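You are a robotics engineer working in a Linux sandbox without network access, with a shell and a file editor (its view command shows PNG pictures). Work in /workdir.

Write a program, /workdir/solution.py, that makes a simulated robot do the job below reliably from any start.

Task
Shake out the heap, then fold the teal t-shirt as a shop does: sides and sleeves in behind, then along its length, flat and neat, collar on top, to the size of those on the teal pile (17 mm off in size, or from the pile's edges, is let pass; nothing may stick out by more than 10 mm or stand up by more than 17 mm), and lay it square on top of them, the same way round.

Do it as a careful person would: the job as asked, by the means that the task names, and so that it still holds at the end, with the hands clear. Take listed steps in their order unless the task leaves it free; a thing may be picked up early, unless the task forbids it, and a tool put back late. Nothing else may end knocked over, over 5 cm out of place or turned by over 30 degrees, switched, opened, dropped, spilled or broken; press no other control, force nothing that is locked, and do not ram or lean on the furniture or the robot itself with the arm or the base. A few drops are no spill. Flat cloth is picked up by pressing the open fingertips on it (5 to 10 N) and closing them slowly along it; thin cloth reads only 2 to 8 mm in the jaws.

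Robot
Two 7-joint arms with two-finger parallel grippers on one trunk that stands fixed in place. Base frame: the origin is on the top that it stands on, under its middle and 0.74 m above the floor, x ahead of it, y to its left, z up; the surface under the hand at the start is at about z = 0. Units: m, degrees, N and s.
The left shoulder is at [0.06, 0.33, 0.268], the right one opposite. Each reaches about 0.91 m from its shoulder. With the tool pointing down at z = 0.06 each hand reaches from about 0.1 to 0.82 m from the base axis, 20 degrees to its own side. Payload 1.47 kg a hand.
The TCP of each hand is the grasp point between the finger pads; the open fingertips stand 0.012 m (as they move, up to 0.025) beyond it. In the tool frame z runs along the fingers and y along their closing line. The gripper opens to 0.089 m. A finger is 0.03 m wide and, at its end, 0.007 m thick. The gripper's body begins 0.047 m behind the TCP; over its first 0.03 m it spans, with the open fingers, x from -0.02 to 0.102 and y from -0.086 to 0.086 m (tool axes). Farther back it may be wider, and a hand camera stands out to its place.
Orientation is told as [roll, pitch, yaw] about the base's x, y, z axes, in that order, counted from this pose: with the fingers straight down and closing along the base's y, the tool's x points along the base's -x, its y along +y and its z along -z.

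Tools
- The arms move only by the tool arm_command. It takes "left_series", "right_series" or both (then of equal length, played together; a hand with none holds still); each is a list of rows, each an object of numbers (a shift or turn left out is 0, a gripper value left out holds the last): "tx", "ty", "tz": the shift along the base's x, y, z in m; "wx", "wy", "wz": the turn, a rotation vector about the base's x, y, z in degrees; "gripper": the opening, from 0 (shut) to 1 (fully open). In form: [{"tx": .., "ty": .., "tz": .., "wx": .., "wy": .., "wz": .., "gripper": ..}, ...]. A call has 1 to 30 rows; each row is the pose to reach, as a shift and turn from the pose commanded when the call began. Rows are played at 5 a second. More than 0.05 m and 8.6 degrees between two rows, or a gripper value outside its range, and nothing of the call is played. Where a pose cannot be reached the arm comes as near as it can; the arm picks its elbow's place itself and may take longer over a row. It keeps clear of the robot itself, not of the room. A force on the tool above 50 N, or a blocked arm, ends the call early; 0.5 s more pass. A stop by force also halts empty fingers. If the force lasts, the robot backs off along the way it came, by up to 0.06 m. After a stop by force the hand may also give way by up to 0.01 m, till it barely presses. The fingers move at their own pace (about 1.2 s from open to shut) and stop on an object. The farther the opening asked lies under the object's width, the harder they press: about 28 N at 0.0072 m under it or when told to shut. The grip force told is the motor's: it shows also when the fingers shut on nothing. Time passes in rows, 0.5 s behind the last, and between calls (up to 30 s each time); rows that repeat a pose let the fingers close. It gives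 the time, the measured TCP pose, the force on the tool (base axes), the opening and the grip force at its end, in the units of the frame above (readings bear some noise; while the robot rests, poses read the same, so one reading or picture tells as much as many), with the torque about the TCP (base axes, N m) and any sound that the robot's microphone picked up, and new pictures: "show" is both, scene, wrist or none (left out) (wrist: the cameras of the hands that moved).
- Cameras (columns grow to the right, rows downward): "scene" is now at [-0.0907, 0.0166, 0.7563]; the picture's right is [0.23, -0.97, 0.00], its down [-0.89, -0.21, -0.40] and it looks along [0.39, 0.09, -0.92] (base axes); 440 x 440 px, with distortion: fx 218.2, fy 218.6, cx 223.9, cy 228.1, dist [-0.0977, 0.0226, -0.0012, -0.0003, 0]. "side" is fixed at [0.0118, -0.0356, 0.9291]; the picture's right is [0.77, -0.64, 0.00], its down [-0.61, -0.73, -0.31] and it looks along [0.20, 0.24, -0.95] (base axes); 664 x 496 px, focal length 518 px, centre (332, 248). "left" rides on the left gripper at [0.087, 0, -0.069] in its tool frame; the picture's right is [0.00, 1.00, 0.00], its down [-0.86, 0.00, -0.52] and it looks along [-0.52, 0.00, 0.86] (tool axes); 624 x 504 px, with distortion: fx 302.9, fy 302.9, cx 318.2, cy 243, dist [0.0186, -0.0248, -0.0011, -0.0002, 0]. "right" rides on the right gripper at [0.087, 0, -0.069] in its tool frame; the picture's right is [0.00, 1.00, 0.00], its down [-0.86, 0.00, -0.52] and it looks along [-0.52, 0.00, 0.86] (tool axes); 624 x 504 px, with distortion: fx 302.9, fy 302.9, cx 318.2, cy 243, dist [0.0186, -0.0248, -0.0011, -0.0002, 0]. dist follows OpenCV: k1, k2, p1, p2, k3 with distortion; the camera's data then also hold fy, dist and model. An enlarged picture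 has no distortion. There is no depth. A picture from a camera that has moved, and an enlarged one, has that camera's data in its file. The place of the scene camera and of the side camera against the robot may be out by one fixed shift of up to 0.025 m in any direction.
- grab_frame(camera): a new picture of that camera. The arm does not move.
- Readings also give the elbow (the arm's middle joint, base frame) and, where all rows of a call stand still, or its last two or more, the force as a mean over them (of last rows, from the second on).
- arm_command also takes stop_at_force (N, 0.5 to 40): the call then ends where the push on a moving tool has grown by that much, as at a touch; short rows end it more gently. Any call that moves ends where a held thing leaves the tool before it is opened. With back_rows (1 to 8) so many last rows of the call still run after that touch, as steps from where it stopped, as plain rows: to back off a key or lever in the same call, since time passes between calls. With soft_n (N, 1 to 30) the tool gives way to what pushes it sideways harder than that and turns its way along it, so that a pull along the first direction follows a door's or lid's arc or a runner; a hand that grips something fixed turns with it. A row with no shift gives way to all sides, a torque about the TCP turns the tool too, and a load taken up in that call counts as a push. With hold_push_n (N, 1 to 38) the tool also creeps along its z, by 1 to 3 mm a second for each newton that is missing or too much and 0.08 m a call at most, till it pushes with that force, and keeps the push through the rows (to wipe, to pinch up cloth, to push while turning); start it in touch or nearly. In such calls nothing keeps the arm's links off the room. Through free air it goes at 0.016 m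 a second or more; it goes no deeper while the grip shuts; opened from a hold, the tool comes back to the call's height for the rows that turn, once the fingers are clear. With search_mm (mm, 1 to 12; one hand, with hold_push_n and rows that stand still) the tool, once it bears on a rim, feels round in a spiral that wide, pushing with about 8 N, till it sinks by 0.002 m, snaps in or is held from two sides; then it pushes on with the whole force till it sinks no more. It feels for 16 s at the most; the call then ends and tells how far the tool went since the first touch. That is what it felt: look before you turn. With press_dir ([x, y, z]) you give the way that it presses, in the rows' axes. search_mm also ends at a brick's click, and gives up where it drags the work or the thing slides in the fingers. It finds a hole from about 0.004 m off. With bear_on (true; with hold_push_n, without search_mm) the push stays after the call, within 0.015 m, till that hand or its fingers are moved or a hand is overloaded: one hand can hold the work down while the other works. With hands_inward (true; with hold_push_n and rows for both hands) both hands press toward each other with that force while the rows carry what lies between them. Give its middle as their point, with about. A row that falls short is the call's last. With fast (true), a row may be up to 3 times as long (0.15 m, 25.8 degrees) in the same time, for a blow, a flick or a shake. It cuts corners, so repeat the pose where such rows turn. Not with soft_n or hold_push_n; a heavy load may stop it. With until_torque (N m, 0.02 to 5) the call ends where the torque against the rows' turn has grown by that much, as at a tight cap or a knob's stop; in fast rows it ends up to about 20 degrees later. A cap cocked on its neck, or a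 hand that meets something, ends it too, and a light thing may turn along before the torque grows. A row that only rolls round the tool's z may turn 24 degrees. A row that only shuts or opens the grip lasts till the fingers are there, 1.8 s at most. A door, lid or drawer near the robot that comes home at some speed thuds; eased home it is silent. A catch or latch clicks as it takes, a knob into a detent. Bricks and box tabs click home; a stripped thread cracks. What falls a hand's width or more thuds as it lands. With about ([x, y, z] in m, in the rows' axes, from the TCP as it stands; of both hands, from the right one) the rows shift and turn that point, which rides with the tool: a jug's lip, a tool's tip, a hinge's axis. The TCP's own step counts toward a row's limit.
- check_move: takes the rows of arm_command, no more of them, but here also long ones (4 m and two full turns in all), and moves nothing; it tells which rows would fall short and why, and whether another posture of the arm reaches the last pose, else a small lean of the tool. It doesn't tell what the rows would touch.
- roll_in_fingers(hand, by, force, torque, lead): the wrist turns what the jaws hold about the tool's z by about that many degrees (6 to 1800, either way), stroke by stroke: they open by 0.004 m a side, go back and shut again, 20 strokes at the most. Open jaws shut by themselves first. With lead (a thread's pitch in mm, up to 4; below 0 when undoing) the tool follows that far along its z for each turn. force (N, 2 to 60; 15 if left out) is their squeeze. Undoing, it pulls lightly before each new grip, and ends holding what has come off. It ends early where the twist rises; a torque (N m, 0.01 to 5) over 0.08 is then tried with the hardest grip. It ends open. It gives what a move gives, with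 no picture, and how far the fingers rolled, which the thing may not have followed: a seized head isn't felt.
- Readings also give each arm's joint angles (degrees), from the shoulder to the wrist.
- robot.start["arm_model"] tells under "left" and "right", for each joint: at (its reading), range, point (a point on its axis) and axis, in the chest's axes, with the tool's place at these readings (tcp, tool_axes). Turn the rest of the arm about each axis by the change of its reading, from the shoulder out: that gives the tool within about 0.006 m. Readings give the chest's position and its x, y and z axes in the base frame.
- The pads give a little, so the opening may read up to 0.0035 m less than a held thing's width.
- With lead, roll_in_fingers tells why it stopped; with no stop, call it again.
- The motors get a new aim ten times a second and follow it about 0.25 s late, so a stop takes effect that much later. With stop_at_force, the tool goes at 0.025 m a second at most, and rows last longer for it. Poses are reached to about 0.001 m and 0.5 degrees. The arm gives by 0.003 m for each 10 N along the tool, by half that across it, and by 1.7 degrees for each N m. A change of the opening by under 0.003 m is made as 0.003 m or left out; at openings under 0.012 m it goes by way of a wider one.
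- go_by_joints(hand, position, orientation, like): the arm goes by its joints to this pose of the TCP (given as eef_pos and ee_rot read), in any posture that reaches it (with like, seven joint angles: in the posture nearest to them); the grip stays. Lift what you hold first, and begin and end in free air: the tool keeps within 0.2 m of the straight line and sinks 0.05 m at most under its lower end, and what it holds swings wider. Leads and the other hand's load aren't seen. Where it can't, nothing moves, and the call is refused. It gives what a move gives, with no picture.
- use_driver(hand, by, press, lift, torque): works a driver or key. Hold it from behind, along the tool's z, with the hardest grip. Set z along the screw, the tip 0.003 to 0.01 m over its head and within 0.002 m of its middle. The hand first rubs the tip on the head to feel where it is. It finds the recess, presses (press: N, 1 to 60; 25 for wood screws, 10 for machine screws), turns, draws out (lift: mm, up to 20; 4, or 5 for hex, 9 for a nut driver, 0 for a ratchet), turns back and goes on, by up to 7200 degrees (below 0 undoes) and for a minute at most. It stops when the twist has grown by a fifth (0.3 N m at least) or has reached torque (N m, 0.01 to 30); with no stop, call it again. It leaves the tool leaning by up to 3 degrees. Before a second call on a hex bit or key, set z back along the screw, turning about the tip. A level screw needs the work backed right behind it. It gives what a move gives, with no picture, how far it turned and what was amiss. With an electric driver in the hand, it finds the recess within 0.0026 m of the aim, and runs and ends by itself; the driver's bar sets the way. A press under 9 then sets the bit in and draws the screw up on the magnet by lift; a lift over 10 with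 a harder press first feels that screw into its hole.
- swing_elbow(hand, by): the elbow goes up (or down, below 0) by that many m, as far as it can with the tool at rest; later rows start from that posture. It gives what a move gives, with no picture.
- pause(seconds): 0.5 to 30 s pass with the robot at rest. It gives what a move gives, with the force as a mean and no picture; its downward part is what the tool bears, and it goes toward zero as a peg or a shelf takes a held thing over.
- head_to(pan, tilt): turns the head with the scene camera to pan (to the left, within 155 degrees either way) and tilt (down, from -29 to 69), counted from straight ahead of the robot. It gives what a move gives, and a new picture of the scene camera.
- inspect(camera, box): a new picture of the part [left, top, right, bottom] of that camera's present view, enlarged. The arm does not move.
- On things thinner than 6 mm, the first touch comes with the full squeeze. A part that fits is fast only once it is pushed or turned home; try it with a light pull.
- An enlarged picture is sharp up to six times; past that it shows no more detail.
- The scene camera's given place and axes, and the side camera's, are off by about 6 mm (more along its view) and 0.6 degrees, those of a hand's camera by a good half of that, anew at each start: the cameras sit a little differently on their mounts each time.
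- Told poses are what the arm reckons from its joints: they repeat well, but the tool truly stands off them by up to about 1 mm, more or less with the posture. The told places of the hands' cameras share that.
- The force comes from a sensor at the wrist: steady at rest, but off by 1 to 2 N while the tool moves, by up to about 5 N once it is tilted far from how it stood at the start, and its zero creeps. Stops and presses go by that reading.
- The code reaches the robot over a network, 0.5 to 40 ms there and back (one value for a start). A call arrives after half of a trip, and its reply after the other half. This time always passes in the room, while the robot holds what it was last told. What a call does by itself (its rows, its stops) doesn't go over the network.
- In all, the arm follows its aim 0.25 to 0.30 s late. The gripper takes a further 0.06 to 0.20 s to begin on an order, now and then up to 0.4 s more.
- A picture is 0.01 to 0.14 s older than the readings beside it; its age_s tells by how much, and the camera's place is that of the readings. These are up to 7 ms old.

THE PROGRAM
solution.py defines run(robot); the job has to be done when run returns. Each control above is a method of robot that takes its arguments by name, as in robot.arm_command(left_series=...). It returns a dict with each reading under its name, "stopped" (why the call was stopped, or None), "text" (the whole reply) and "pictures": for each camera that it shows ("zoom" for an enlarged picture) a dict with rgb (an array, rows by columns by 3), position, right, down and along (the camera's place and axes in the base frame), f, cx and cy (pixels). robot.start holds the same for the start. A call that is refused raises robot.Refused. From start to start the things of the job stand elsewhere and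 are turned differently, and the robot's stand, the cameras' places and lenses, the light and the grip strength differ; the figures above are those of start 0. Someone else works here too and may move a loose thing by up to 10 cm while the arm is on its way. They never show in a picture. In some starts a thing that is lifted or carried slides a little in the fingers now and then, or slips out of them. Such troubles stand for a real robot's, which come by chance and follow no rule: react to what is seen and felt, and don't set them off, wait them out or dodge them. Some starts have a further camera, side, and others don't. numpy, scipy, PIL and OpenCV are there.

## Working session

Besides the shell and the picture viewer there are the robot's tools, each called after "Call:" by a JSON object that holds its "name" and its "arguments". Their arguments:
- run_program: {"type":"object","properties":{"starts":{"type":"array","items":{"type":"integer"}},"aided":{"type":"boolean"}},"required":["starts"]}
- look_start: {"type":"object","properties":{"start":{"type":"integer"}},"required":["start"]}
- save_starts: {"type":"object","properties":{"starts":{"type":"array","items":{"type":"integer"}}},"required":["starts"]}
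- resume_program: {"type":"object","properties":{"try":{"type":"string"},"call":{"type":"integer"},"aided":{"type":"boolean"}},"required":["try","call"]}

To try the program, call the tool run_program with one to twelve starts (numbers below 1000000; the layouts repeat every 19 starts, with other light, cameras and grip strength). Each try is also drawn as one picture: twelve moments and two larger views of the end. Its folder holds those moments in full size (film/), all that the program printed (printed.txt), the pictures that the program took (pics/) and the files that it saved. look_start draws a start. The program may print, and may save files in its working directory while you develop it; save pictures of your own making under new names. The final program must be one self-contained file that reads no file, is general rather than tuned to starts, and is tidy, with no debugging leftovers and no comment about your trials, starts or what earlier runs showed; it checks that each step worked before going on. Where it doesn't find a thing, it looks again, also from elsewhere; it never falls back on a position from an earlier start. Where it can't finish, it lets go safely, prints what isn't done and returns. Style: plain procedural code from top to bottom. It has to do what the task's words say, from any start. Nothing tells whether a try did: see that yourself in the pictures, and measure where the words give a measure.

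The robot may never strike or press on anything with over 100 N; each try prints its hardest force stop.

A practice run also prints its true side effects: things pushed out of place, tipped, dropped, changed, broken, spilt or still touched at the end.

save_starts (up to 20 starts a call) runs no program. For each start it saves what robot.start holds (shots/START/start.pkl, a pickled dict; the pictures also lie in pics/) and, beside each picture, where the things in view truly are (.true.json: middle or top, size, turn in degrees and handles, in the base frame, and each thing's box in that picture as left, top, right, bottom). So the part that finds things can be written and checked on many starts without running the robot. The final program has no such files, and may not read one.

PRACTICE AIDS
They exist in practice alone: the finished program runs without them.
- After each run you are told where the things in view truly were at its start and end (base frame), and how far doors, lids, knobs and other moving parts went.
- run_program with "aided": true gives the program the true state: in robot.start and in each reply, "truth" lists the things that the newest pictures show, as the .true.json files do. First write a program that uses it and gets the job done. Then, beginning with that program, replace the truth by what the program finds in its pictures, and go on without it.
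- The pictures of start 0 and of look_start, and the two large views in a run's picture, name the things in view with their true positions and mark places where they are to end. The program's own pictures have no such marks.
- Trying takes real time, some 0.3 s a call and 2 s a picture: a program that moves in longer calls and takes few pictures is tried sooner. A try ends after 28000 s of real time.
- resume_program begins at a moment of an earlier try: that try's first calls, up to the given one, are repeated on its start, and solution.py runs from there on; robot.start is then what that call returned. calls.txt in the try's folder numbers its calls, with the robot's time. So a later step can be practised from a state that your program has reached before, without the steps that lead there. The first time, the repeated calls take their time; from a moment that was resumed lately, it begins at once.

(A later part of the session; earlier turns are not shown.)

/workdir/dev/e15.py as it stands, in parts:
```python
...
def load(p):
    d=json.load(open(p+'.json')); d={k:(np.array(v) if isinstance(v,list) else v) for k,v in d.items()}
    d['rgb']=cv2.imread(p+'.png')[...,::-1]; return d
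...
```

```bash
cd /workdir; sed -n 781,1109p src/d_job.py
```

```text
    headings = headings + steering(fingers, pile_pose(), goal, turn)[0]
    u, options = unit(headings), []
    for h, (rank, lean), cam in itertools.product(HANDS, enumerate((10.0, 6.0, 13.0)), (180.0,) if S['piled'] else (180.0, 0.0)):
        c, s = unit(lean)
        tips = places - (0.015 * c * (1 + min(6 * s, 1)) - 0.0125 * s) * u
        V = np.c_[tips, np.full(len(u), 0.003 - 0.0125 * c), headings, lean * u]
        V[:, 3] += stance(h, tips[0], 0, headings[0] + cam)[3] - headings[0]
        V = np.vstack([V[0] - np.r_[0.035 * u[0], 0, 0, 0, 0], V])
        room = min(slack_alone(h, np.vstack([V, raised(V[[0, -1]], 0.11)])).min(), off_clutter(V[:, :2]).min() - 0.04)
        options.append((min(room, 0.008) + 0.1 * min(room, ENOUGH) - 0.001 * rank + 1e-5 * cam, room, h, V))
    return max(options, key=lambda option: option[0])[1:]


def pile_pose():
    return S['pile']['centre'], angle(S['pile']['up'])


def poses_near(centre, heading, radius, cell, turns):
    """Places on the table within the arms' reach, each with some headings."""
    places = grid(centre, radius, cell)
    places = places[(obstacles(places) > 0.04) & (np.min([norm(places - base) for base in BASE.values()], 0) < 0.6)]
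    return np.repeat(places, len(turns), 0), heading + np.tile(turns, len(places))


def next_push(goals, headings, costs, shirt):
    """The hand and its stances for the first of one or two pushes that take the pile most surely to one of some goals, each with its cost."""
    start = centre, heading = pile_pose()
    risks = push_risks(start, goals, wrap(headings - heading), shirt) + costs
    places, turned = poses_near(centre, heading, 0.48, 0.03, np.arange(-60.0, 61.0, 15.0))
    first = push_risks(start, places, turned - heading, shirt)
    places, turned, first = places[first.min(0) < 1], turned[first.min(0) < 1], first[:, first.min(0) < 1]
    best = np.argsort(costs)[:60:3]
    second = np.min([push_risks((places, turned), goals[k], wrap(headings[k] - turned), shirt).min(0) + costs[k] for k in best], 0)
    risks = np.c_[risks, first + np.minimum(second, 0.04 + 0.1 * norm(places - goals[best[0]])) + 0.012]
    goals, turns = np.vstack([goals, places]), wrap(np.r_[headings, turned] - heading)
    risks += 0.005 * norm(goals - centre) + 1e-5 * np.abs(turns) + (norm(goals - centre) < 0.015)
    for i, k in np.argwhere(risks < 1)[np.argsort(risks[risks < 1])][:600]:
        fingers = finger_places(shirt is NOWHERE)[i]
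        room, h, way = pushing_way(fingers, goals[k], turns[k])
        if room > 0.002:
            log('push', h, 'room', round(room, 3), 'risk', round(risks[i, k], 4), 'via' * int(k >= len(costs)), np.round(goals[k], 3), round(heading + turns[k]),  #dbg
                'fingers', np.round(fingers.mean(0), 3), np.round(steering(fingers, start, goals[k], turns[k])), S['last']['time'])  #dbg
            S['plan'] = goals[k], heading + turns[k]  #dbg
            return h, way
    raise Halt('the pile cannot be pushed to where it has to go')


def astray(places, headings):
    """How far the pile is from where it lay, with a turn counted as a shift."""
    home, heading = S.get('home') or pile_pose()
    return np.hypot(norm(places - home), 0.0015 * wrap(headings - heading))


def homes(cell, step):
    """Places and headings at which the pile counts as lying where it lay, and their costs."""
    places, headings = poses_near(*(S.get('home') or pile_pose()), 0.02, cell, np.arange(-15.0, 15.1, step))
    misses = astray(places, headings)
    return places[misses < 0.029], headings[misses < 0.029], 0.3 * misses[misses < 0.029]


def landings(fold, e, length):
    """Places and headings at which both hands can lay the shirt on the pile, and their costs, the way back included."""
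    centre, heading = pile_pose()
    places, headings = poses_near(centre, angle(-e), 0.6, 0.025, np.arange(-75.0, 76.0, 15.0))
    reach = np.array([norm(places + k * length / 2 * unit(headings) - base) for k in (1, -1) for base in BASE.values()])
    fit = (reach.max(0) < 0.82) & (reach.min(0) > 0.17) & (sliding_rooms((places, headings), places, 0 * headings, fold + length / 2 * e)[:, 0] > 0.015)
    places, headings = places[fit], headings[fit]
    costs = np.min([np.minimum(push_risks((places, headings), goal, wrap(end - headings), NOWHERE).min(0), 0.025) + cost
                    for goal, end, cost in zip(*homes(0.02, 7.5))], 0) + 0.03 * norm(places - centre) + 5e-5 * np.abs(wrap(headings - heading))
    best = np.argsort(costs)[:250]
    for rough in (True, False):
        rooms = np.array([carrying_way(fold, e, length, places[k], unit(headings[k]), rough)[0] for k in best])
        best, rooms = best[rooms > 0.007], rooms[rooms > 0.007]
        if not len(best):
            raise Halt('the pile cannot be brought within reach')
    return places[best], headings[best], costs[best] + 0.8 * np.maximum(0.02 - rooms, 0)


def shove(robot, h, way, felt):
    """Follows a pushing way. Over so many of its first stances the hand goes slowly, and eases off where it meets more than a light thing."""
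    travel(robot, {h: raised(way[0], 0.11), OTHER[h]: resting(OTHER[h])}, FULL)
    S['seen'] = None
    glide(robot, {h: raised(way[0], 0.05)})
    forward, k = unit(angle(way[1, :2] - way[0, :2]) + way[:, 3] - way[0, 3]), 0
    for _ in range(4):
        try:
            past_slips(robot, *[{h: V, 'step': 0.02} for V in way[k:max(felt, k + 1)]], stop_at_force=10.0)
            past_slips(robot, *[{h: V} for V in way[max(felt, k + 1):]], step=0.03)
            break
        except Halt:
            if S['aim'][h][2] > way[0, 2] + 0.005:
                break
            way, k = raised(way, 0.0005), min(norm(way[:, :2] - S['aim'][h][:2]).argmin() + 1, len(way) - 1)
            glide(robot, {h: S['aim'][h] - np.r_[0.005 * forward[k], 0, 0, 0, 0]})
    clear = S['aim'][h] - np.r_[0.015 * forward[norm(way[:, :2] - S['aim'][h][:2]).argmin()], 0, 0, 0, 0]
    past_slips(robot, {h: clear}, {h: raised(clear, 0.11)})


def push_pile(robot, h, way):
    """Pushes the pile. With the shirt on top it goes briskly, or the shirt would creep."""
    S.setdefault('home', pile_pose())
    S['pushed'] = True
    shove(robot, h, way, 2 if S['piled'] else len(way))
    S['pile']['centre'] = S['aim'][h][:2] + 0.145 * normed(S['aim'][h][4:])


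def fetch_pile(robot):
    """Brings the pile within reach of both hands, if it is not."""
    _, o = see_shirt(robot, 'packet', z=0.012)
    fold, e, length, width = packet(o, S['e'])
    log('packet', round(length, 3), round(width, 3), 'fill', round(area(o) / length / width, 3), round(angle(e), 1))  #dbg
    if max(abs(length - S['pile']['length'] + 0.002), abs(width - S['pile']['width'] + 0.002)) > 0.014 * leniency(fetch_pile):
        raise Spoilt('the folded shirt is not of the pile\'s size')
    S['packet'], goals = (fold, e, length), None
    for _ in range(6):
        find_pile(robot, [S['pile']['centre']])
        if carrying_way(fold, e, length, S['pile']['centre'], S['pile']['up'])[0] > 0.004:
            return gauge_pile(robot)
        goals = goals or landings(fold, e, length)
        push_pile(robot, *next_push(*goals, fold + length / 2 * e))
    raise Halt('the pile does not come within reach')


def carry(robot):
    """Lifts the folded shirt by its fold and lays it on the pile, collar first, which turns it face up."""
    fold, e, length = S['packet']
    room, ways = carrying_way(fold, e, length, S['pile']['centre'], S['pile']['up'])
    log('carry', round(room, 3), {h: (np.round(V[0], 3).tolist(), np.round(V[-1], 3).tolist()) for h, V in ways.items()})  #dbg
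    if room < -0.003:
        raise Halt('the pile is out of reach')
    legs = [dict(zip(ways, pair)) for pair in zip(*ways.values())]
    pinch(robot, legs[0], {h: e for h in HANDS}, P['cgap'], push=P['cpush'], least=0.0045)
    S['piled'] = True
    glide(robot, *legs[1:-len(LAY)], step=0.035, turn=7.0)
    past_slips(robot, *legs[-len(LAY):-1], step=0.03)
    tell('down')  #dbg
    past_slips(robot, dict(legs[-2], gap=0.03, rows=4), dict(legs[-1], rows=3), {h: raised(V, HOVER) for h, V in legs[-1].items()})


def put_back(robot):
    """Pushes the pile back to where it lay, if it has been moved."""
    for pushes in range(6):
        if S['pushed']:
            size = find_pile(robot, [S['pile']['centre']])
            if S['piled'] and max(size[key] - S['pile'][key] for key in ('length', 'width')) > 0.05:
                raise Spoilt('the shirt has slid on the pile')
        log('astray', round(astray(*pile_pose()), 3), np.round(pile_pose()[0] - S.get('home', pile_pose())[0], 3), round(wrap(pile_pose()[1] - S.get('home', pile_pose())[1])))  #dbg
        if astray(*pile_pose()) < (0.036 if pushes < 3 else 0.044):
            return
        push_pile(robot, *next_push(*homes(0.01, 5.0), NOWHERE))
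    raise Halt('the pile is not back in its place')


def on_top(way):
    """The hand and its stances for following a way over the folded shirt, leaning as little as may be."""
    room, ways = share_out([way], spins=[(0.0, 90.0)], leans=STEADY_LEAN)
    if room < 0:
        raise Halt('the pile is out of reach')
    return next(iter(ways.items()))


def bumps(G, H, limit):
    """The places where cloth stands higher than a limit, the highest first."""
    H, spots = H.copy(), []
    while H.max() > limit and len(spots) < 9:
        spots.append(G[np.unravel_index(H.argmax(), H.shape)])
        H[norm(G - spots[-1]) < 0.04] = 0
    return np.array(spots)


def pat(robot, points, z, along):
    """Presses the cloth down at these places, as deep as takes a light push at the first."""
    h, spots = on_top(np.array([[*p, z, along, 0, 0] for p in points]))
    travel(robot, {h: raised(spots[0], 0.07), OTHER[h]: resting(OTHER[h])}, P['pat_gap'])
    S['seen'] = None
    press(robot, {h: spots[0]}, P['pat_push'], 2.5)
    spots[:, 2] = S['aim'][h][2]
    legs = [leg for V in spots for leg in ({h: raised(V, 0.065)}, {h: raised(V, 0.02)}, {h: V, 'rows': 2}, {h: raised(V, 0.065)})]
    past_slips(robot, *legs[3:])


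EDGES = np.array([180, 90, -90, 0])       # from the collar's direction: the fold, the two sides and the collar
RIM_UNSEEN = 0.012       # heights are not told this near to the cloth's outline


def beyond_pile(points):
    """How far places lie beyond each of the pile's four edges."""
    pile = S['pile']
    return (points - pile['centre']) @ unit(angle(pile['up']) + EDGES).T - np.array([pile[key] for key in ('length', 'width', 'width', 'length')]) / 2


def teal_on_pile(pics, G):
    """The outline of the pile and what lies on it."""
    found = patches(opened(np.all([sample(pic, tealness(pic), G, S['pile']['top'] + 0.02) > 0.06 for pic in pics], 0), 5), G)
    if not found:
        raise Spoilt('the pile is not where it lay')
    return found[0]


def see_laid(robot):
    """The outline of the shirt on the pile, how far each of its points lies beyond the pile's four edges, and its heights over the pile."""
    pile = S['pile']
    pics, G, H = relief(robot, pile['view'], pile['centre'], pile['top'], pile['top'] + 0.07, 'piled')
    o = teal_on_pile(pics, G)
    H = blur(H - pile['top'], 5) * ~grown(~filled(hull(o), G), 25)
    outline(pics[0], G, H)  #dbg
    if np.sum(H > 0.016) < 15000:
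        raise Spoilt('the shirt does not lie on the pile')
    log('laid: over', np.round(beyond_pile(o).max(0), 3), 'top', round(H.max(), 3), S['last']['time'])  #dbg
    measure(robot)  #dbg
    return o, beyond_pile(o), G, H


def tuck(robot, o, over):
    """Pushes the cloth in where it hangs over. It springs back, so the shut fingers go well past the pile's edge."""
    worst, outs = over.max(1), unit(angle(S['pile']['up']) + EDGES[over.argmax(1)])
    for _ in range(3):
        k = worst.argmax()
        if worst[k] < 0.007:
            break
        spot = o[k] + ((o[norm(o - o[k]) < 0.035].mean(0) - o[k]) @ left_of(outs[k])) * left_of(outs[k])
        h, way = on_top(np.array([[*(spot + far * outs[k]), S['pile']['top'] + 0.016, angle(outs[k]) + 90, 0, 0] for far in (0.03, -min(2.0 * worst[k], 0.035))]))
        log('tuck', h, round(worst[k], 3), np.round(way[1], 3).tolist())  #dbg
        travel(robot, {h: raised(way[0], 0.07), OTHER[h]: resting(OTHER[h])}, 0.006)
        past_slips(robot, {h: way[0]}, {h: way[1], 'step': 0.012}, {h: way[1], 'rows': 2}, {h: way[0], 'step': 0.025}, {h: raised(way[0], 0.07)})
        worst[norm(o - o[k]) < 0.06] = 0


def neaten(robot):
    """Pushes in what hangs over the pile, except for the collar, and pats the shirt flat; then makes sure that it lies square."""
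    pats = tucks = 0
    o, over, G, H = see_laid(robot)
    loose = (over.max(0) > 0.006) & (EDGES != 0)
    while over.max() < 0.035:
        if tucks < 2 and (over * loose).max() > 0.009:
            tuck(robot, o, over * loose)
            tucks += 1
        elif pats < 3 and H.max() > (0.042 if pats else 0.038):
            pat(robot, bumps(G, H, 0.036), S['pile']['top'] + 0.02, angle(S['pile']['up']))
            pats += 1
        else:
            break
        o, over, G, H = see_laid(robot)
    short = -beyond_pile(G[H > 0.008]).max(0) - RIM_UNSEEN
    log('short', np.round(short, 3))  #dbg
    if over.max() > 0.016 or short.max() > 0.019 or H.max() > 0.048:
        raise Spoilt('the shirt does not lie square and flat on the pile')


def take_off(robot):
    """Takes what lies on the pile back to the work place."""
    pile = S['pile']
    pics, G, H = relief(robot, viewpoint(ring(pile['centre'], 0.16), 0.4, sway=0.035), pile['centre'], 0.0, pile['top'] + 0.1, 'piled')
    cloth = (blur(H - pile['top'], 5) > 0.012) & ~grown(~filled(hull(teal_on_pile(pics, G)), G), 41)
    if cloth.sum() > 1500:
        spot = G[np.unravel_index(blur(cloth, 20).argmax(), cloth.shape)]
        h, way = on_top(np.array([[*spot, pile['top'] + 0.018, angle(pile['up']), 0, 0]]))
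        pinch(robot, {h: way[0]}, {h: normed(pile['centre'] - spot)}, 0.04, push=6.0)
        lay_aside(robot, h)
    S['piled'], S['pushed'] = False, True


def make_room(robot):
    """Undoes what an earlier attempt has done to the pile, and chooses the work place."""
    if S['piled']:
        take_off(robot)
    put_back(robot)
    S['place'] = work_place()


def holds(h):
    return opening(h) > 0.001 and S['last'][h + '_grasp_force'] > 10


def let_go(robot):
    """Sets down what the hands hold, opens them and takes them to rest. Tells whether the shirt had been lifted."""
    take_reading(S['last'], HANDS)
    aloft = [h for h in HANDS if holds(h) and S['aim'][h][2] > 0.12]
    for attempt in range(5):
        try:
            if aloft and attempt == 0:
                lay_aside(robot, aloft[0])
            if aloft and attempt == 1:
                past_slips(robot, {h: raised(S['aim'][h], 0.1 - S['aim'][h][2]) for h in aloft})
            grip(robot, HANDS, 0.04)
            past_slips(robot, {h: raised(V, np.clip(0.12 - V[2], 0.004, 0.07)) for h, V in S['aim'].items()})
            travel(robot, {h: resting(h) for h in HANDS}, FULL)
            break
        except (Halt, robot.Refused):
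            take_reading(S['last'], HANDS)
    S['seen'] = None
    return bool(aloft)


STEPS = (survey, make_room, spread, lay_by_hem, check_open, fold_first_side, fold_second_side, fold_length, fetch_pile, carry, neaten, put_back)
SETBACKS = 16


def work(robot):
    S.clear()
    S.update(aim={}, model=robot.start['arm_model'], chest=robot.start['chest position'], edges=[], seen=None, drift=dict.fromkeys(HANDS, 0.0),
             fit=dict.fromkeys(HANDS, 0.0), mount={}, likely=[], pile={}, piled=False, pushed=False, failed=[])
    take_reading(robot.start, HANDS)
    halts, unreadable = (Halt, robot.Refused), (ValueError, IndexError, cv2.error)
    k, failed = 0, S['failed']
    while k < len(STEPS) and len(failed) < P.get('tries', SETBACKS) and failed[-3:] != [put_back] * 3:
        try:
            log('==', STEPS[k].__name__, S['last']['time'])  #dbg
            trouble(robot, STEPS[k], len(failed))  #dbg
            STEPS[k](robot)
            k += 1
        except (Spoilt, *halts, *unreadable) as why:
            log('!!', type(why).__name__, str(why)[:80], traceback.format_exc() * isinstance(why, unreadable))  #dbg
            print(f'{STEPS[k].__name__}: {why}')
            failed.append(STEPS[k])
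            stuck = failed[-3:] == [STEPS[k]] * 3 and STEPS[k] is not put_back
            if let_go(robot) or stuck or not isinstance(why, halts):
                k = min(k, STEPS.index(make_room))
            elif STEPS[k] is carry:
                k += 1 if S['piled'] else -1
    if k < len(STEPS):
        print('Not done:', ', '.join(step.__name__.replace('_', ' ') for step in STEPS[k:]))
        try:
            if 'home' in S and STEPS[k] is not put_back:
                put_back(robot)
        except (Spoilt, *halts, *unreadable):
            print('The pile is not back in its place.')
    let_go(robot)
    measure(robot, True)  #dbg
```

```bash
cd /workdir; cp -r src src_044; cat /tmp/ed.py; cat src/x_debug.py; for d in runs/044_*; do echo $d $(grep -h '^ *edge' $d/log.txt | tr -s ' ' | tr '\n' '|'); done; cat dev/e13.py
```

```text
import re
def sub(path, old, new, count=1):
    s=open(path).read()
    assert s.count(old)>=1, (path, old[:60])
    assert count!=1 or s.count(old)==1, ('many', old[:60])
    open(path,'w').write(s.replace(old,new))
def between(path, start, end, new):
    s=open(path).read()
    i=s.index(start); j=s.index(end,i) if end else len(s)
    open(path,'w').write(s[:i]+new+s[j:])
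A,B,C,D='src/a_body.py','src/b_motion.py','src/c_see.py','src/d_job.py'


import time, traceback


def log(*a):
    with open('log.txt', 'a') as f:
        print(*a, file=f)


def remark(r):
    keys = ('time', 'left_', 'right_', 'chest', 'head pan', 'pictures')
    x = ' / '.join(l for l in r['text'].split('\n') if not l.startswith(keys) and 'joints allow' not in l and 'so far' not in l)
    if x:
        log('   >>', r['time'], x[:300], [(r[h + '_elbow'], r[h + '_eef_pos']) for h in HANDS] if r['stopped'] else '')


def tell(tag, hands=HANDS):
    r = S['last']
    log(tag, 't', r['time'], *[
        f"| {h[0]} {np.round(r[h+'_eef_pos'],3).tolist()} F{r[h+'_wrist_force'][2]} gap {r[h+'_finger_gap']} q{[int(a) for a in r[h+'_joint angles']]}" for h in hands])


def truth(r):
    for t in r.get('truth', []) or []:
        if t['name'].startswith('folded') and t['centre'][2] > 0.02:
            log('    truth pile', t['centre'], t['yaw'])
            S.setdefault('T', {})['pile'] = t
        if t['name'] == 'teal t-shirt':
            S.setdefault('T', {})['tee'] = t
            log('    truth', {k: v for k, v in t.items() if k not in ('name', 'box', 'own_corners')})


def save(name, im):
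    S['n'] = S.get('n', 0) + 1
    cv2.imwrite('m%02d_%s.png' % (S['n'], name), np.clip(im, 0, 255).astype('u1'))


def upright(im):
    return np.ascontiguousarray(np.swapaxes(im, 0, 1)[::-1, ::-1])


def keep(name, pic, o, z):
    G = grid(middle(o), 0.15, 0.001) if name == 'packet' else grid(middle(o), 0.3, 0.002)
    save(name, upright(sample(pic, pic['rgb'], G, z)[..., ::-1]))


def keep_relief(name, pics, G, H, low):
    rgb = sample(pics[0], pics[0]['rgb'], G, low + 0.02)
    col = cv2.applyColorMap(np.clip((H - low) / 0.05 * 255, 0, 255).astype('u1'), cv2.COLORMAP_JET)
    found = patches(sample(pics[0], tealness(pics[0]), G, low + 0.015) > 0.06, G)
    if found:
        inside = filled(found[0], G)
        col[~inside] //= 4
        core = ~grown(~inside, 21)
        log('relief', name, 'median %.3f p95 %.3f p99.5 %.3f' % tuple(np.percentile(H[core] - low, [50, 95, 99.5])))
    if name != 'piled':
        save('r' + name, np.hstack([upright(rgb[..., ::-1])[20:-20, 20:-20], upright(col)[20:-20, 20:-20]]))


def outline(pic, G, H):
    p = S['pile']
    a = np.arange(-0.16, 0.1601, 0.001)
    Q = p['centre'] - a[:, None, None] * p['up'] - a[None, :, None] * left_of(p['up'])
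    M = ((Q - G[0, 0]) / 0.001).astype('f4')
    rgb = np.ascontiguousarray(sample(pic, pic['rgb'], Q, p['top'] + 0.02)[..., ::-1].clip(0, 255).astype('u1'))
    col = cv2.applyColorMap(np.clip((H - 0.006) / 0.05 * 255, 0, 255).astype('u1'), cv2.COLORMAP_JET)
    col = cv2.remap(col, M[..., 0], M[..., 1], cv2.INTER_LINEAR)
    box = np.array([[x * p['width'] / 2, y * p['length'] / 2] for x, y in ((1, 1), (1, -1), (-1, -1), (-1, 1))])
    for im in (rgb, col):
        cv2.polylines(im, [np.round(160 - 1000 * box).astype('i4')], True, (0, 0, 255), 1)
    save('rpiled', np.hstack([rgb, col[:, 40:-40]]))


def measure(robot, final=False):
    """Logs the true place of the shirt against the true pile."""
    if 'truth' not in robot.start or not S['piled']:
        return
    T = S.setdefault('T', {})
    if final:
        truth(robot.head_to(pan=float(angle(S['pile']['centre'] - S['head'][:2])), tilt=60.0))
    if 'pile' in T and 'tee' in T:
        c, a = np.array(T['pile']['centre'][:2]), T['pile']['yaw'] + 90.0
        F = np.c_[unit(a), unit(a + 90)]
        log('TRUE', 'final' * final, 'mid', np.round(1000 * (np.array(T['tee']['centre'][:2]) - c) @ F), np.round(1000 * (np.array(T['tee']['corners'])[:, :2] - c) @ F).astype(int).tolist(),
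            'top', T['tee']['top_z'], 'pile seen off', np.round(1000 * (S['pile']['centre'] - c) @ F), round(wrap(angle(S['pile']['up']) - a), 1))


def closeup(robot, h, name):
    pic = robot.grab_frame(camera=h)['pictures'][h]
    save(name, pic['rgb'][60:440, 60:560, ::-1])


STARTS = {0: 0.3728, 1: 0.3552, 2: 0.3408, 3: 0.3995, 4: 0.3771, 5: 0.3693, 6: 0.4629, 7: 0.3525, 8: 0.3837, 9: 0.3892, 10: 0.3426, 11: 0.3935, 12: 0.3476, 13: 0.4137, 14: 0.477, 15: 0.4228, 16: 0.4168, 17: 0.3526, 18: 0.3707}


def which(robot):
    x = robot.start['left_eef_pos'][0]
    return min(STARTS, key=lambda k: abs(STARTS[k] - x))


def run(robot):
    try:
        vary(which(robot))
        work(robot)
        tell('end')
    except Exception:
        log(traceback.format_exc())
runs/044_start127 edge 0 0.73 0.27 1.98| edge 90 0.42 0.03 0.08| edge 180 0.07 0.04 0.83| edge -90 0.48 0.36 0.25|
runs/044_start129 edge 0 0.72 0.27 1.34| edge 90 0.95 0.37 0.04| edge 180 0.11 -0.07 0.97| edge -90 0.47 0.25 0.63|
runs/044_start131 edge 0 0.72 0.25 1.44| edge 90 0.92 0.39 0.15| edge 180 0.11 -0.11 0.95| edge -90 0.47 0.34 0.49|
runs/044_start132 edge 0 0.73 0.29 1.73| edge -179 0.08 -0.06 1.14| edge -89 0.42 0.36 0.59|
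runs/044_start133 edge 0 0.71 0.25 1.12| edge 90 0.91 0.35 0.67| edge 180 0.11 -0.12 1.15| edge -90 0.48 0.26 0.55|
runs/044_start134 edge 45 1.07 0.19 0.84| edge 135 0.42 0.27 0.47| edge -135 0.33 0.24 0.24| edge -45 0.4 -0.12 0.99|
runs/044_start135 edge 45 1.07 0.32 0.77| edge 135 0.45 0.29 0.52| edge -135 0.35 0.31 0.25| edge -45 0.37 0.0 1.15|
runs/044_start137 edge 45 1.07 0.17 0.56| edge 135 0.44 0.25 0.49| edge -134 0.35 0.1 0.19| edge -44 0.39 -0.14 1.17|
runs/044_start138 edge 0 0.71 0.29 1.05| edge 90 0.93 0.33 0.36| edge 180 0.11 -0.07 0.86| edge -90 0.46 0.27 0.71|
runs/044_start139 edge 0 0.72 0.19 3.05| edge 90 0.93 0.29 0.16| edge -179 0.09 -0.12 1.27| edge -89 0.49 0.25 0.65|
runs/044_start140 edge 45 1.07 0.26 0.54| edge 135 0.41 0.3 0.65| edge -135 0.36 0.25 0.43| edge -45 0.4 -0.2 1.09|
runs/044_start141 edge 45 1.07 0.34 0.6| edge 135 0.41 0.26 0.48| edge -135 0.35 0.22 0.23| edge -45 0.4 -0.06 1.13|
import pickle,sys,json,glob,time,os
for f in ('a_body','b_motion','c_see'): exec(open(f'src/{f}.py').read().replace("round(redder, 3))","round(redder, 3), LEN[i])").replace("lines.append((unit(a), (k - 200) * 0.01))","lines.append((unit(a), (k - 200) * 0.01)); LEN.append(round(found[k],2))"))
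out=[]
def log(*a):
    if a[0].strip()=='edge': out.append(' '.join(map(str,a[1:])))
def load(p):
    d=json.load(open(p+'.json')); d={k:(np.array(v) if isinstance(v,list) else v) for k,v in d.items()}
    d['rgb']=cv2.imread(p+'.png')[...,::-1]; return d
ks=[int(a) for a in sys.argv[1:]] or sorted([int(k) for k in os.listdir('shots') if int(k)>18],key=lambda k:(k%19,k))
for k in ks:
    run=sorted(glob.glob(f'runs/0*_start{k}'))[0]
    st=pickle.load(open(f'shots/{k}/start.pkl','rb'))
    S.update(model=st['arm_model'],chest=st['chest position'],last=st)
    pics=st['pictures']; LEN=[]; out.clear()
    heads=[pics['scene'],load(run+'/pics/001_scene'),load(run+'/pics/002_scene')]
    heads=[top_view(p,past_robot(p)) for p in heads]
    hands=[top_view(pics[h],past_robot(pics[h])&past_fingers(pics[h])) for h in HANDS]
    E=table_edges(heads,hands,np.array([0.25,0.1]))
    print(k%19,k,' | '.join(out),'=>',[(int(angle(n)),w) for n,o,w in E])
```

```bash
cd /workdir; cat dev/fake.py; cat dev/brief.sh; cat mk.sh
```

```text
"""Stand-in robot with a flat painted world: catches Python errors and shows the planned room for each step."""
import pickle, json, glob, numpy as np, os, sys, cv2, time
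from scipy.spatial.transform import Rotation as Rot
sys.path.insert(0,'/workdir/dev'); import geo
DOWN=np.diag([-1.,1,-1]); CELL=0.002; O=np.array([-0.5,-0.7]); N=900
W=np.stack(np.meshgrid(O[0]+CELL*np.arange(N),O[1]+CELL*np.arange(N)),-1)
def poly(P): return cv2.fillPoly(np.zeros((N,N),'u1'),[np.round((np.array(P)-O)/CELL).astype('i4')],1)>0
NOISE=cv2.GaussianBlur(np.random.RandomState(0).randn(N,N).astype('f4'),(0,0),0.8)*0.1+1
PILE=cv2.imread('/workdir/runs/017_start12/m02_rpile.png')[:,:321,::-1]
class Fake:
    class Refused(Exception): pass
    def __init__(s,k,g):
        s.g=g; s.start=pickle.load(open(f'/workdir/shots/{k}/start.pkl','rb')); s.r=dict(s.start); s.t=0; s.lines=[]; s.calls=0
        for f in glob.glob(f'/workdir/shots/{k}/pics/*.true.json'):
            d=json.load(open(f)); d=d if isinstance(d,list) else d['things']
            for t in d:
                if t['name']=='teal t-shirt': s.tee=t
                if t['name'].startswith('folded') and t['centre'][2]>.02: s.pile=t
        if not hasattr(s,'pile'): s.pile=dict(centre=[0.12,0.52],yaw=-100)
        a,b=np.array(s.tee['own_corners'])[2:,:2]; s.line(a,b,0.02); s.ontop=None
    def line(s,a,b,x=0):
        u=(b-a)/np.linalg.norm(b-a); d=np.array([-u[1],u[0]]); a=a-x*u; b=b+x*u; m=(a+b)/2
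        s.mask=poly([a+.02*d,m+.08*d,b+.02*d,b-.02*d,m-.08*d,a-.02*d])
    def shirt(s,m,e,flap):
        d=np.array([-e[1],e[0]])
        H=[(0,.16),(.26,.162),(.25,.215 if flap else .195),(.33,.25 if flap else .205)]+([] if flap else [(.387,.13),(.432,.05),(.415,0.01)])
        s.mask=poly([m+a*e+b*d for a,b in H]+[m+a*e-b*d for a,b in H[::-1]])
        s.lines=[(m+.228*e+k*.05*d,m+.287*e+k*.16*d) for k in(1,-1)] if flap else []
    def fold(s,p,q):
        u=(q-p)/np.linalg.norm(q-p); c=(p+q)/2; t=(W-c)@u
        M=((W-2*t[...,None]*u-O)/CELL).astype('f4')
        s.mask=(t>0)&(s.mask|(cv2.remap(s.mask.astype('u1'),M[...,0],M[...,1],cv2.INTER_NEAREST)>0))
    def rep(s):
        s.calls+=1; s.r=dict(s.r,time=round(s.t,1),text='',stopped=None)
        for h in('left','right'):
            V=s.g['stance_of'](h,*s.pose(h)); s.r[h+'_elbow']=s.g['limbs'](h,V)[0][11]
        return s.r
    def pose(s,h): return np.array(s.r[h+'_eef_pos']),Rot.from_euler('xyz',s.r[h+'_ee_rot'],degrees=True).as_matrix()@DOWN
    def arm_command(s,fast=False,**kw):
        s.r=dict(s.r); g=s.g; path={}
        for h in('left','right'):
            rows=kw.get(h+'_series'); p,R0=s.pose(h)
            if not rows: path[h]=g['stance_of'](h,p,R0)[None]; continue
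            assert len(rows)<=30
            a=np.array([[r.get(k,0) for k in('tx','ty','tz','wx','wy','wz')] for r in rows]); b=np.vstack([np.zeros(6),a]); m=3 if fast else 1
            assert np.linalg.norm(np.diff(b[:,:3],axis=0),axis=1).max()<=0.05*m,('step',np.linalg.norm(np.diff(b[:,:3],axis=0),axis=1).max())
            R=Rot.from_rotvec(b[:,3:],degrees=True); assert np.degrees((R[1:]*R[:-1].inv()).magnitude()).max()<=8.6*m,'turn'
            path[h]=np.array([g['stance_of'](h,p+a[i,:3],R[i+1].as_matrix()@R0) for i in range(len(a))])
            q=np.array(s.r[h+'_joint angles'])
            for i in range(len(a)):
                for _ in range(3): q=q+g['joint_step'](h,q,p+a[i,:3],R[i+1].as_matrix()@R0)
            s.r[h+'_joint angles']=list(q)
            s.r[h+'_eef_pos']=list(p+a[-1,:3])
            s.r[h+'_ee_rot']=list((R[-1]*Rot.from_euler('xyz',s.r[h+'_ee_rot'],degrees=True)).as_euler('xyz',degrees=True))
            for r in rows:
                if 'gripper' in r: s.r[h+'_finger_gap']=max(r['gripper']*.089,.0035 if s.ontop is None else .005)
            s.r[h+'_grasp_force']=28*(s.r[h+'_finger_gap']<.01)
            n=len(rows)
        room=[g['slack'](h,path[h]).min() for h in path]+[g['apart'](*(g['limbs'](h,path[h])[0] for h in path)).min()]
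        if min(room)<0.003: g['log']('      ROOM',np.round(room,3),s.t,[f.name for f in __import__('traceback').extract_stack()[-7:-2]])
        v=np.subtract(s.r['left_eef_pos'],s.r['right_eef_pos']); T=max(np.linalg.norm(v)-.45,0)*100*(s.r['left_finger_gap']<.01)*(s.r['right_finger_gap']<.01)
        for h,k in(('left',-1),('right',1)):
            s.r[h+'_wrist_force']=k*T*v/np.linalg.norm(v)+[0,0,max(0,(.032 if s.ontop and s.r[h+'_finger_gap']>.08 else .005)-path[h][-1,2])*1800]
        if s.r['left_finger_gap']<.01 or s.r['right_finger_gap']<.01: s.held={h:path[h][-1] for h in path if s.r[h+'_finger_gap']<.01}
        s.t+=n*.2+.5
        return s.rep()
    def go_by_joints(s,hand,position,orientation,like=None):
        s.r=dict(s.r); s.r[hand+'_eef_pos']=position; s.r[hand+'_ee_rot']=orientation; s.r[hand+'_joint angles']=like; s.t+=3; return s.rep()
    def swing_elbow(s,hand,by):
        s.r=dict(s.r); q=np.array(s.r[hand+'_joint angles']); q[2]*=0.25
        for _ in range(30): q[[0,1,3,4,5,6]]+=s.g['joint_step'](hand,q,*s.pose(hand),[0,1,3,4,5,6])
        s.r[hand+'_joint angles']=list(q); s.t+=1.2; return s.rep()
    def grab_frame(s,camera):
        g=s.g; p,R=s.pose(camera); A=g['CAMERA_AXES']@R.T; eye=p+R@g['CAMERA']
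        v,u=np.indices((504,624)); ray=((u-318)/303)[...,None]*A[0]+((v-243)/303)[...,None]*A[1]+A[2]
        def at(z): return eye[:2]+ray[...,:2]*((z-eye[2])/np.minimum(ray[...,2],-1e-3))[...,None]
        def look(im,z): M=((at(z)-O)/CELL).astype('f4'); return cv2.remap(im.astype('f4'),M[...,0],M[...,1],cv2.INTER_LINEAR)
        tex=np.where(s.mask[...,None],[50,95,110],[160,125,85]).astype('u1')
        for a,b in s.lines: cv2.line(tex,*[tuple(map(int,np.round((x-O)/CELL))) for x in(a,b)],(35,70,80),1)
        rgb=look(tex*NOISE[...,None],0.003)
        up=g['unit'](s.pile['yaw']+90); Q=at(.036)-s.pile['centre'][:2]; a,b=Q@up,Q@g['left_of'](up)
        pile=cv2.remap(PILE,(166-b*1050).astype('f4'),(158-a*1020).astype('f4'),cv2.INTER_LINEAR)
        rgb=np.where(((abs(a)<.11)&(abs(b)<.09))[...,None],pile,rgb)
        return dict(pictures={camera:dict(rgb=rgb.clip(0,255).astype('u1'),position=eye,right=A[0],down=A[1],along=A[2],f=303.,cx=318.,cy=243.)})
    def head_to(s,**k): return dict(s.rep(),pictures=s.start['pictures'])
def main(k,sign):
    os.makedirs('/tmp/fk%d'%k,exist_ok=True); os.chdir('/tmp/fk%d'%k); os.system('rm -f *')
    g={}; exec(compile(open('/workdir/solution.py').read(),'/workdir/solution.py','exec'),g); F=Fake(k,g); old=dict(g)
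    g['vary']=lambda k:(old['vary'](k),g['P'].update(v=int(os.environ.get('V',0))))
    faces=[sign>0]; g['leniency']=lambda step:3
    g['note_mount']=lambda h,pic:g['S']['mount'].update({h:np.zeros(3)})
    g['front_shows']=lambda *a:faces.pop(0) if faces else sign<0
    g['table_edges']=lambda *a:[(g['unit'](a),o,w) for a,o,w in(((0,.72,'back'),(180,.08,False),(-90,.46,'end')) if F.tee['centre'][0]<.3 else((45,1.05,'end'),(135,float(os.environ.get('W',.41)),'back'),(-135,.35,False),(-45,.4,False)))]
    def lay(robot):
        old['spread'](robot); e=g['S']['e']; c=sum(V[:2] for V in F.held.values())/2; F.shirt(c-.28*e,e,True); F.lines=[]
    def see(robot,name='',**k):
        if name=='turned': F.line(*[V[:2] for V in F.held.values()],0.01)
        return old['see_shirt'](robot,name,**k)
    def drag(robot,h,way):
        F.pile=dict(centre=g['S']['plan'][0],yaw=g['S']['plan'][1]-93); old['push_pile'](robot,h,way)
    def hem(robot):
        old['lay_by_hem'](robot); e=g['S']['e']; F.shirt(sum(V[:2] for V in F.held.values())/2-.02*e,e,False)
    def turn(robot,folds,**k):
        ok=old['turn_over'](robot,folds,**k)
        if ok and F.lines: F.shirt(F.m,F.e,False)
        elif ok: F.fold(*folds[0][:2])
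        return ok
    def look(robot,points,height,hands=g['HANDS'],sway=0.0):
        if len(hands)==1:
            (V,)=F.held.values(); c=g['middle'](points); F.line(V[:2],V[:2]+(c-V[:2])*1.08)
        return old['look_from_above'](robot,points,height,hands,sway)
    def carry(robot):
        F.ontop=True; old['carry'](robot); F.mask[:]=False
    laid=[(.012,.03),(0,.045),(0,.03)]
    def see_laid(robot):
        pile=g['S']['pile']; _,G,H=g['relief'](robot,pile['view'],pile['centre'],.04,.06,'piled'); d,top=laid.pop(0)
        rim=g['through'](np.array([(1,1),(1,-1),(-1,-1),(-1,1),(1,1)])*[.1145+d,.0945+d],.002); o=pile['centre']+rim[:,:1]*pile['up']+rim[:,1:]*g['left_of'](pile['up'])
        return o,(o-pile['centre'])@g['unit'](g['angle'](pile['up'])+g['EDGES']).T-[.1145,.0945,.0945,.1145],G,(top+.001*np.random.rand(*H.shape))*(g['off_pile'](G)<-.015)
    g.update(see_laid=see_laid,lay_by_hem=hem,spread=lay,see_shirt=see,push_pile=drag,turn_over=turn,look_from_above=look,carry=carry)
    for n in('lay_by_hem','spread','carry'): g[n].__name__=n
    g['STEPS']=tuple(g[f.__name__] for f in g['STEPS'])
    t=time.process_time(); g['run'](F); print(open('log.txt').read(),'calls',F.calls,'cpu',time.process_time()-t)
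if __name__=='__main__': main(int(sys.argv[1]),int(sys.argv[2]))
#!/bin/sh
# brief.sh RUN [regex]
for k in runs/$1_start*; do echo "--- $k"; grep -E "${2:-^(!!|laid: over|TRUE|packet|astray|push|tuck|strip|Trace|  File|[A-Za-z]*Error|   >>)}" $k/log.txt | cut -c1-${3:-170}; done
cat src/a_body.py src/b_motion.py src/c_see.py src/d_job.py src/x_debug.py src/${1:-t}.py > solution.py
```

```bash
cd /workdir; grep -n -A45 '== neaten' runs/044_start141/log.txt | grep -v truth | cut -c1-260 | head -60; python3 - <<'E'
import pickle
s=pickle.load(open('shots/0/start.pkl','rb'))
print(s['arm_model']['left']['range'], s['arm_model']['right']['range'])
E
ls runs/044_start141; tail -40 runs/044_start141/calls.txt | cut -c1-200
```

```text
105:== neaten 185.6
110-relief piled median 0.031 p95 0.045 p99.5 0.048
111-laid: over [0.004 0.013 0.007 0.005] top 0.048 190.7
112-TRUE  mid [-11.  -3.] [[-109, -94], [116, -84], [111, 80], [-113, 77]] top 0.08 pile seen off [-1.  2.] 1.0
113-tuck left 0.013 [0.174, -0.057, 0.049, -59.046, -2.572, 4.288]
118-relief piled median 0.033 p95 0.045 p99.5 0.048
119-laid: over [0.004 0.    0.007 0.005] top 0.048 206.2
120-TRUE  mid [-11.  -5.] [[-109, -95], [116, -84], [107, 79], [-111, 76]] top 0.082 pile seen off [-1.  2.] 1.0
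121-   press {'l': (5.2, 0.053)}
122-   press {'l': (6.9, 0.0515)}
123-      elbow left 223.4 [0.089 0.094 0.076] [0.025 0.02  0.037]
124-      elbow left 224.3 [0.071 0.077 0.055] [0.037 0.031 0.052]
125-      elbow left 227.9 [0.096 0.106 0.111] [ 0.017 -0.01  -0.019]
126-      elbow left 229.2 [0.036 0.044 0.048] [0.071 0.046 0.039]
127-      elbow left 235.2 [0.109 0.131 0.149] [ 0.031 -0.001 -0.026]
128-      elbow left 236.4 [0.048 0.064 0.079] [0.053 0.045 0.025]
129-      elbow left 237.5 [0.105 0.12  0.133] [ 0.005 -0.011 -0.021]
130-      elbow left 238.4 [0.088 0.103 0.115] [ 0.018  0.003 -0.005]
131-      tight 238.4 [array([ 0.018, -0.005]), array([0.22, 0.22])]
132-   >> 240.8 the left forearm leant on something, up to 76 N / stopped in row 2 (left hand): the arm was blocked (forearm on something outside); the commanded pose is now the measured one [([-0.0488, 0.4151, 0.5311], [0.3815, 0.5055, 0.2243]), ([-0.0111, -0
133-!! Halt an arm was stopped 
134-      elbow left 243.1 [0.131 0.131] [-0.019 -0.019]
135-      elbow left 244.2 [0.083 0.083] [0.023 0.022]
136-   >> 248.6 the left forearm leant on something, up to 56 N / stopped in row 12 (left hand): the arm was blocked (forearm on something outside); the commanded pose is now the measured one [([-0.0519, 0.4121, 0.531], [0.3776, 0.5114, 0.226]), ([-0.016, -0.3
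137-      elbow left 250.4 [0.13  0.131] [-0.018 -0.019]
138-      elbow left 251.5 [0.081 0.081] [0.025 0.024]
139:== neaten 254.1
140-      elbow left 254.1 [0.118] [-0.008 -0.008 -0.008]
141-      elbow left 255.1 [0.099] [0.009 0.009 0.009]
146-relief piled median 0.030 p95 0.036 p99.5 0.038
147-laid: over [0.003 0.003 0.007 0.005] top 0.038 260.0
148-TRUE  mid [-11.  -4.] [[-110, -95], [117, -86], [110, 81], [-108, 85]] top 0.075 pile seen off [-1.  2.] 1.0
149-short [ 0.001  0.001 -0.003 -0.   ]
150-== put_back 260.0
151-astray 0.0 [0. 0.] 0
152-   >> 266.5 the left forearm leant on something, up to 49 N / stopped in row 9 (left hand): the arm was blocked (forearm on something outside); the commanded pose is now the measured one [([-0.0529, 0.4112, 0.531], [0.3757, 0.5149, 0.2274]), ([-0.057, -0.3
153-      elbow left 268.0 [0.131 0.131] [-0.018 -0.019]
154-      elbow left 269.1 [0.079 0.079] [0.027 0.026]
157-TRUE final mid [-11.  -4.] [[-110, -95], [117, -86], [110, 81], [-108, 85]] top 0.075 pile seen off [-1.  2.] 1.0
158-end t 272.3 | l [0.376, 0.513, 0.225] F-0.2 gap 0.0888 q[-157, 35, 134, 140, -28, 63, 23] | r [0.426, -0.35, 0.226] F0.0 gap 0.0888 q[-7, -23, 4, 141, 2, 56, -2]
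[[-175.0, 175.0], [-116.0, 118.0], [-175.0, 175.0], [-3.0, 181.0], [-175.0, 175.0], [-95.0, 178.0], [-175.0, 175.0]] [[-175.0, 175.0], [-116.0, 118.0], [-175.0, 175.0], [-3.0, 181.0], [-175.0, 175.0], [-95.0, 178.0], [-175.0, 175.0]]
calls.txt
film
film.png
log.txt
m01_search.png
m02_rpile.png
m03_heap.png
m04_hang.png
m05_first.png
m06_open.png
m07_side.png
m08_side.png
m09_packet.png
m10_search.png
m11_rpile.png
m12_rpiled.png
m13_rpiled.png
m14_rpiled.png
pics
printed.txt
solution.py
93 199.4 s arm_command
94 204.2 s arm_command
95 204.2 s grab_frame
96 206.2 s arm_command
97 206.2 s grab_frame
98 210.6 s arm_command
99 211.9 s arm_command
100 212.9 s arm_command
101 220.4 s arm_command
102 223.4 s arm_command
103 224.3 s swing_elbow
104 227.9 s arm_command
105 229.2 s swing_elbow
106 231.2 s arm_command
107 235.2 s arm_command
108 236.4 s swing_elbow
109 237.5 s arm_command
110 238.4 s swing_elbow
111 240.8 s arm_command
112 243.1 s arm_command
113 244.2 s swing_elbow
114 245.0 s arm_command
115 248.6 s arm_command
116 250.4 s arm_command
117 251.5 s swing_elbow
118 252.3 s arm_command
119 254.1 s arm_command
120 255.1 s swing_elbow
121 258.8 s arm_command
122 258.8 s grab_frame
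123 260.0 s arm_command
124 260.0 s grab_frame
125 262.6 s arm_command
126 263.4 s arm_command
127 266.5 s arm_command
128 268.0 s arm_command
129 269.1 s swing_elbow
130 269.9 s arm_command
131 272.3 s arm_command
132 273.7 s head_to
```

```bash
cd /workdir; for r in runs/04[234]_*; do if grep -q '^push' $r/log.txt; then echo "-- $r $(( ${r##*start} % 19 ))"; grep -E '^gauged' $r/log.txt | head -1 | cut -c1-50;  sed -n '/== put_back/,$p' $r/log.txt | grep -E '^(push|astray)' | cut -c1-140; fi; done 2>/dev/null | head -120
```

```text
-- runs/042_start104 9
gauged {'centre': [0.145, 0.54], 'up': [0.942, 0.3
-- runs/042_start105 10
gauged {'centre': [0.139, 0.528], 'up': [0.996, -0
-- runs/043_start107 12
gauged {'centre': [0.136, 0.533], 'up': [1.0, 0.02
astray 0.383 [ 0.321 -0.208] -8
push left room 0.01 risk 0.0086  [0.146 0.544] 6 fingers [ 0.084 -0.061] [135.  18.] 317.1
astray 0.022 [0.012 0.01 ] 11
-- runs/043_start109 14
gauged {'centre': [0.136, 0.551], 'up': [0.998, -0
astray 0.423 [ 0.324 -0.27 ] -20
push left room 0.007 risk 0.0078  [0.143 0.552] 6 fingers [ 0.083 -0.06 ] [135.  14.] 350.6
astray 0.022 [0.007 0.002] 14
-- runs/043_start111 16
gauged {'centre': [0.108, 0.538], 'up': [0.849, 0.
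astray 0.45 [ 0.366 -0.244] -61
push left room 0.022 risk 0.0092  [0.106 0.557] 27 fingers [ 0.083 -0.06 ] [135.  13.] 318.6
astray 0.024 [0.001 0.022] -7
-- runs/043_start114 0
gauged {'centre': [0.131, 0.546], 'up': [0.97, -0.
astray 0.366 [ 0.268 -0.25 ] -5
push left room 0.021 risk 0.0125 via [0.427 0.355] -34 fingers [-0.028 -0.091] [90. 20.] 326.7
astray 0.35 [ 0.297 -0.183] -15
push left room 0.016 risk 0.0024  [0.13  0.545] -14 fingers [ 0.113 -0.028] [-180.   10.] 348.9
astray 0.017 [-0.004 -0.014] 5
-- runs/043_start117 3
gauged {'centre': [0.086, 0.508], 'up': [0.997, -0
astray 0.454 [ 0.379 -0.245] -35
push left room 0.005 risk 0.0103  [0.099 0.519] -9 fingers [ 0.114 -0.028] [-180.   10.] 321.9
astray 0.016 [ 0.016 -0.001] 2
-- runs/043_start119 5
gauged {'centre': [0.051, 0.514], 'up': [1.0, 0.01
astray 0.493 [ 0.426 -0.24 ] -41
push left room 0.004 risk 0.0104  [0.06  0.526] 0 fingers [ 0.115 -0.028] [-180.    9.] 334.9
astray 0.02 [ 0.014 -0.001] 10
-- runs/043_start120 6
gauged {'centre': [0.097, 0.556], 'up': [0.992, -0
astray 0.465 [ 0.382 -0.263] -22
push left room 0.062 risk 0.0124 via [0.45  0.324] -45 fingers [ 0.083 -0.06 ] [135.  13.] 306.4
astray 0.416 [ 0.344 -0.228] -31
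push left room 0.016 risk 0.0033  [0.098 0.556] -7 fingers [ 0.114 -0.028] [-180.    9.] 322.9
astray 0.028 [-0.002 -0.025] 7
-- runs/043_start123 9
gauged {'centre': [0.148, 0.539], 'up': [0.944, 0.
astray 0.368 [ 0.288 -0.222] -38
push left room 0.029 risk 0.0052  [0.148 0.55 ] 20 fingers [ 0.082 -0.06 ] [135.  19.] 285.6
astray 0.007 [-0.     0.007] 1
-- runs/043_start124 10
gauged {'centre': [0.141, 0.529], 'up': [0.996, -0
astray 0.469 [ 0.368 -0.287] -34
push left room 0.062 risk 0.0125 via [0.48  0.302] -54 fingers [ 0.083 -0.06 ] [135.  15.] 349.5
astray 0.417 [ 0.342 -0.228] -46
push left room 0.044 risk 0.0025  [0.142 0.529] -5 fingers [0.115 0.   ] [-180.   14.] 366.1
astray 0.02 [ 0.006 -0.017] -6
-- runs/043_start125 11
gauged {'centre': [0.101, 0.533], 'up': [0.897, -0
astray 0.477 [ 0.375 -0.293] -25
push left room 0.011 risk 0.0026  [0.098 0.533] -26 fingers [0.114 0.028] [-180.   12.] 293.0
astray 0.01 [0.005 0.005] -4
-- runs/044_start127 13
gauged {'centre': [0.103, 0.555], 'up': [0.964, 0.
astray 0.479 [ 0.377 -0.291] -34
push left room 0.007 risk 0.0076  [0.11  0.562] 15 fingers [ 0.083 -0.061] [135.  18.] 322.2
astray 0.018 [0.01  0.015] 2
-- runs/044_start129 15
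gauged {'centre': [0.132, 0.507], 'up': [0.993, 0.
astray 0.403 [ 0.355 -0.185] -32
push left room 0.061 risk 0.0179 via [0.456 0.378] -40 fingers [ 0.081 -0.061] [135.  14.] 357.5
astray 0.339 [ 0.313 -0.119] -37
push left room 0.029 risk 0.0081  [0.13  0.513] 2 fingers [ 0.113 -0.028] [-180.   11.] 374.1
astray 0.007 [-0.003 -0.003] 4
-- runs/044_start131 17
gauged {'centre': [0.2, 0.566], 'up': [0.999, 0.05
astray 0.352 [ 0.242 -0.255] -18
push left room 0.037 risk 0.0019  [0.198 0.567] 3 fingers [ 0.082 -0.06 ] [135.  21.] 379.0
astray 0.01 [-0.002 -0.009] 2
-- runs/044_start133 0
gauged {'centre': [0.133, 0.545], 'up': [0.97, -0.
astray 0.437 [ 0.316 -0.3  ] -15
push left room 0.057 risk 0.0126 via [0.417 0.336] -44 fingers [ 0.083 -0.062] [135.  14.] 283.0
astray 0.349 [ 0.274 -0.213] -26
push left room 0.018 risk 0.0027  [0.131 0.546] -14 fingers [ 0.114 -0.028] [-180.    9.] 300.7
astray 0.026 [-0.003 -0.021] 10
-- runs/044_start138 5
gauged {'centre': [0.053, 0.517], 'up': [1.0, 0.01
astray 0.434 [ 0.37  -0.227] -12
push left room 0.016 risk 0.0131 via [0.449 0.347] -42 fingers [-0.028 -0.092] [90. 11.] 411.0
astray 0.441 [ 0.405 -0.165] -42
push left room 0.006 risk 0.003  [0.05  0.514] 1 fingers [0.114 0.   ] [-180.   18.] 429.7
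astray 0.004 [-0.002 -0.003] -1
-- runs/044_start139 6
gauged {'centre': [0.101, 0.558], 'up': [0.991, -0
astray 0.46 [ 0.371 -0.268] -31
push left room 0.013 risk 0.0046  [0.094 0.557] -8 fingers [ 0.114 -0.028] [-180.    8.] 325.9
astray 0.018 [-0.    -0.013] 8
```

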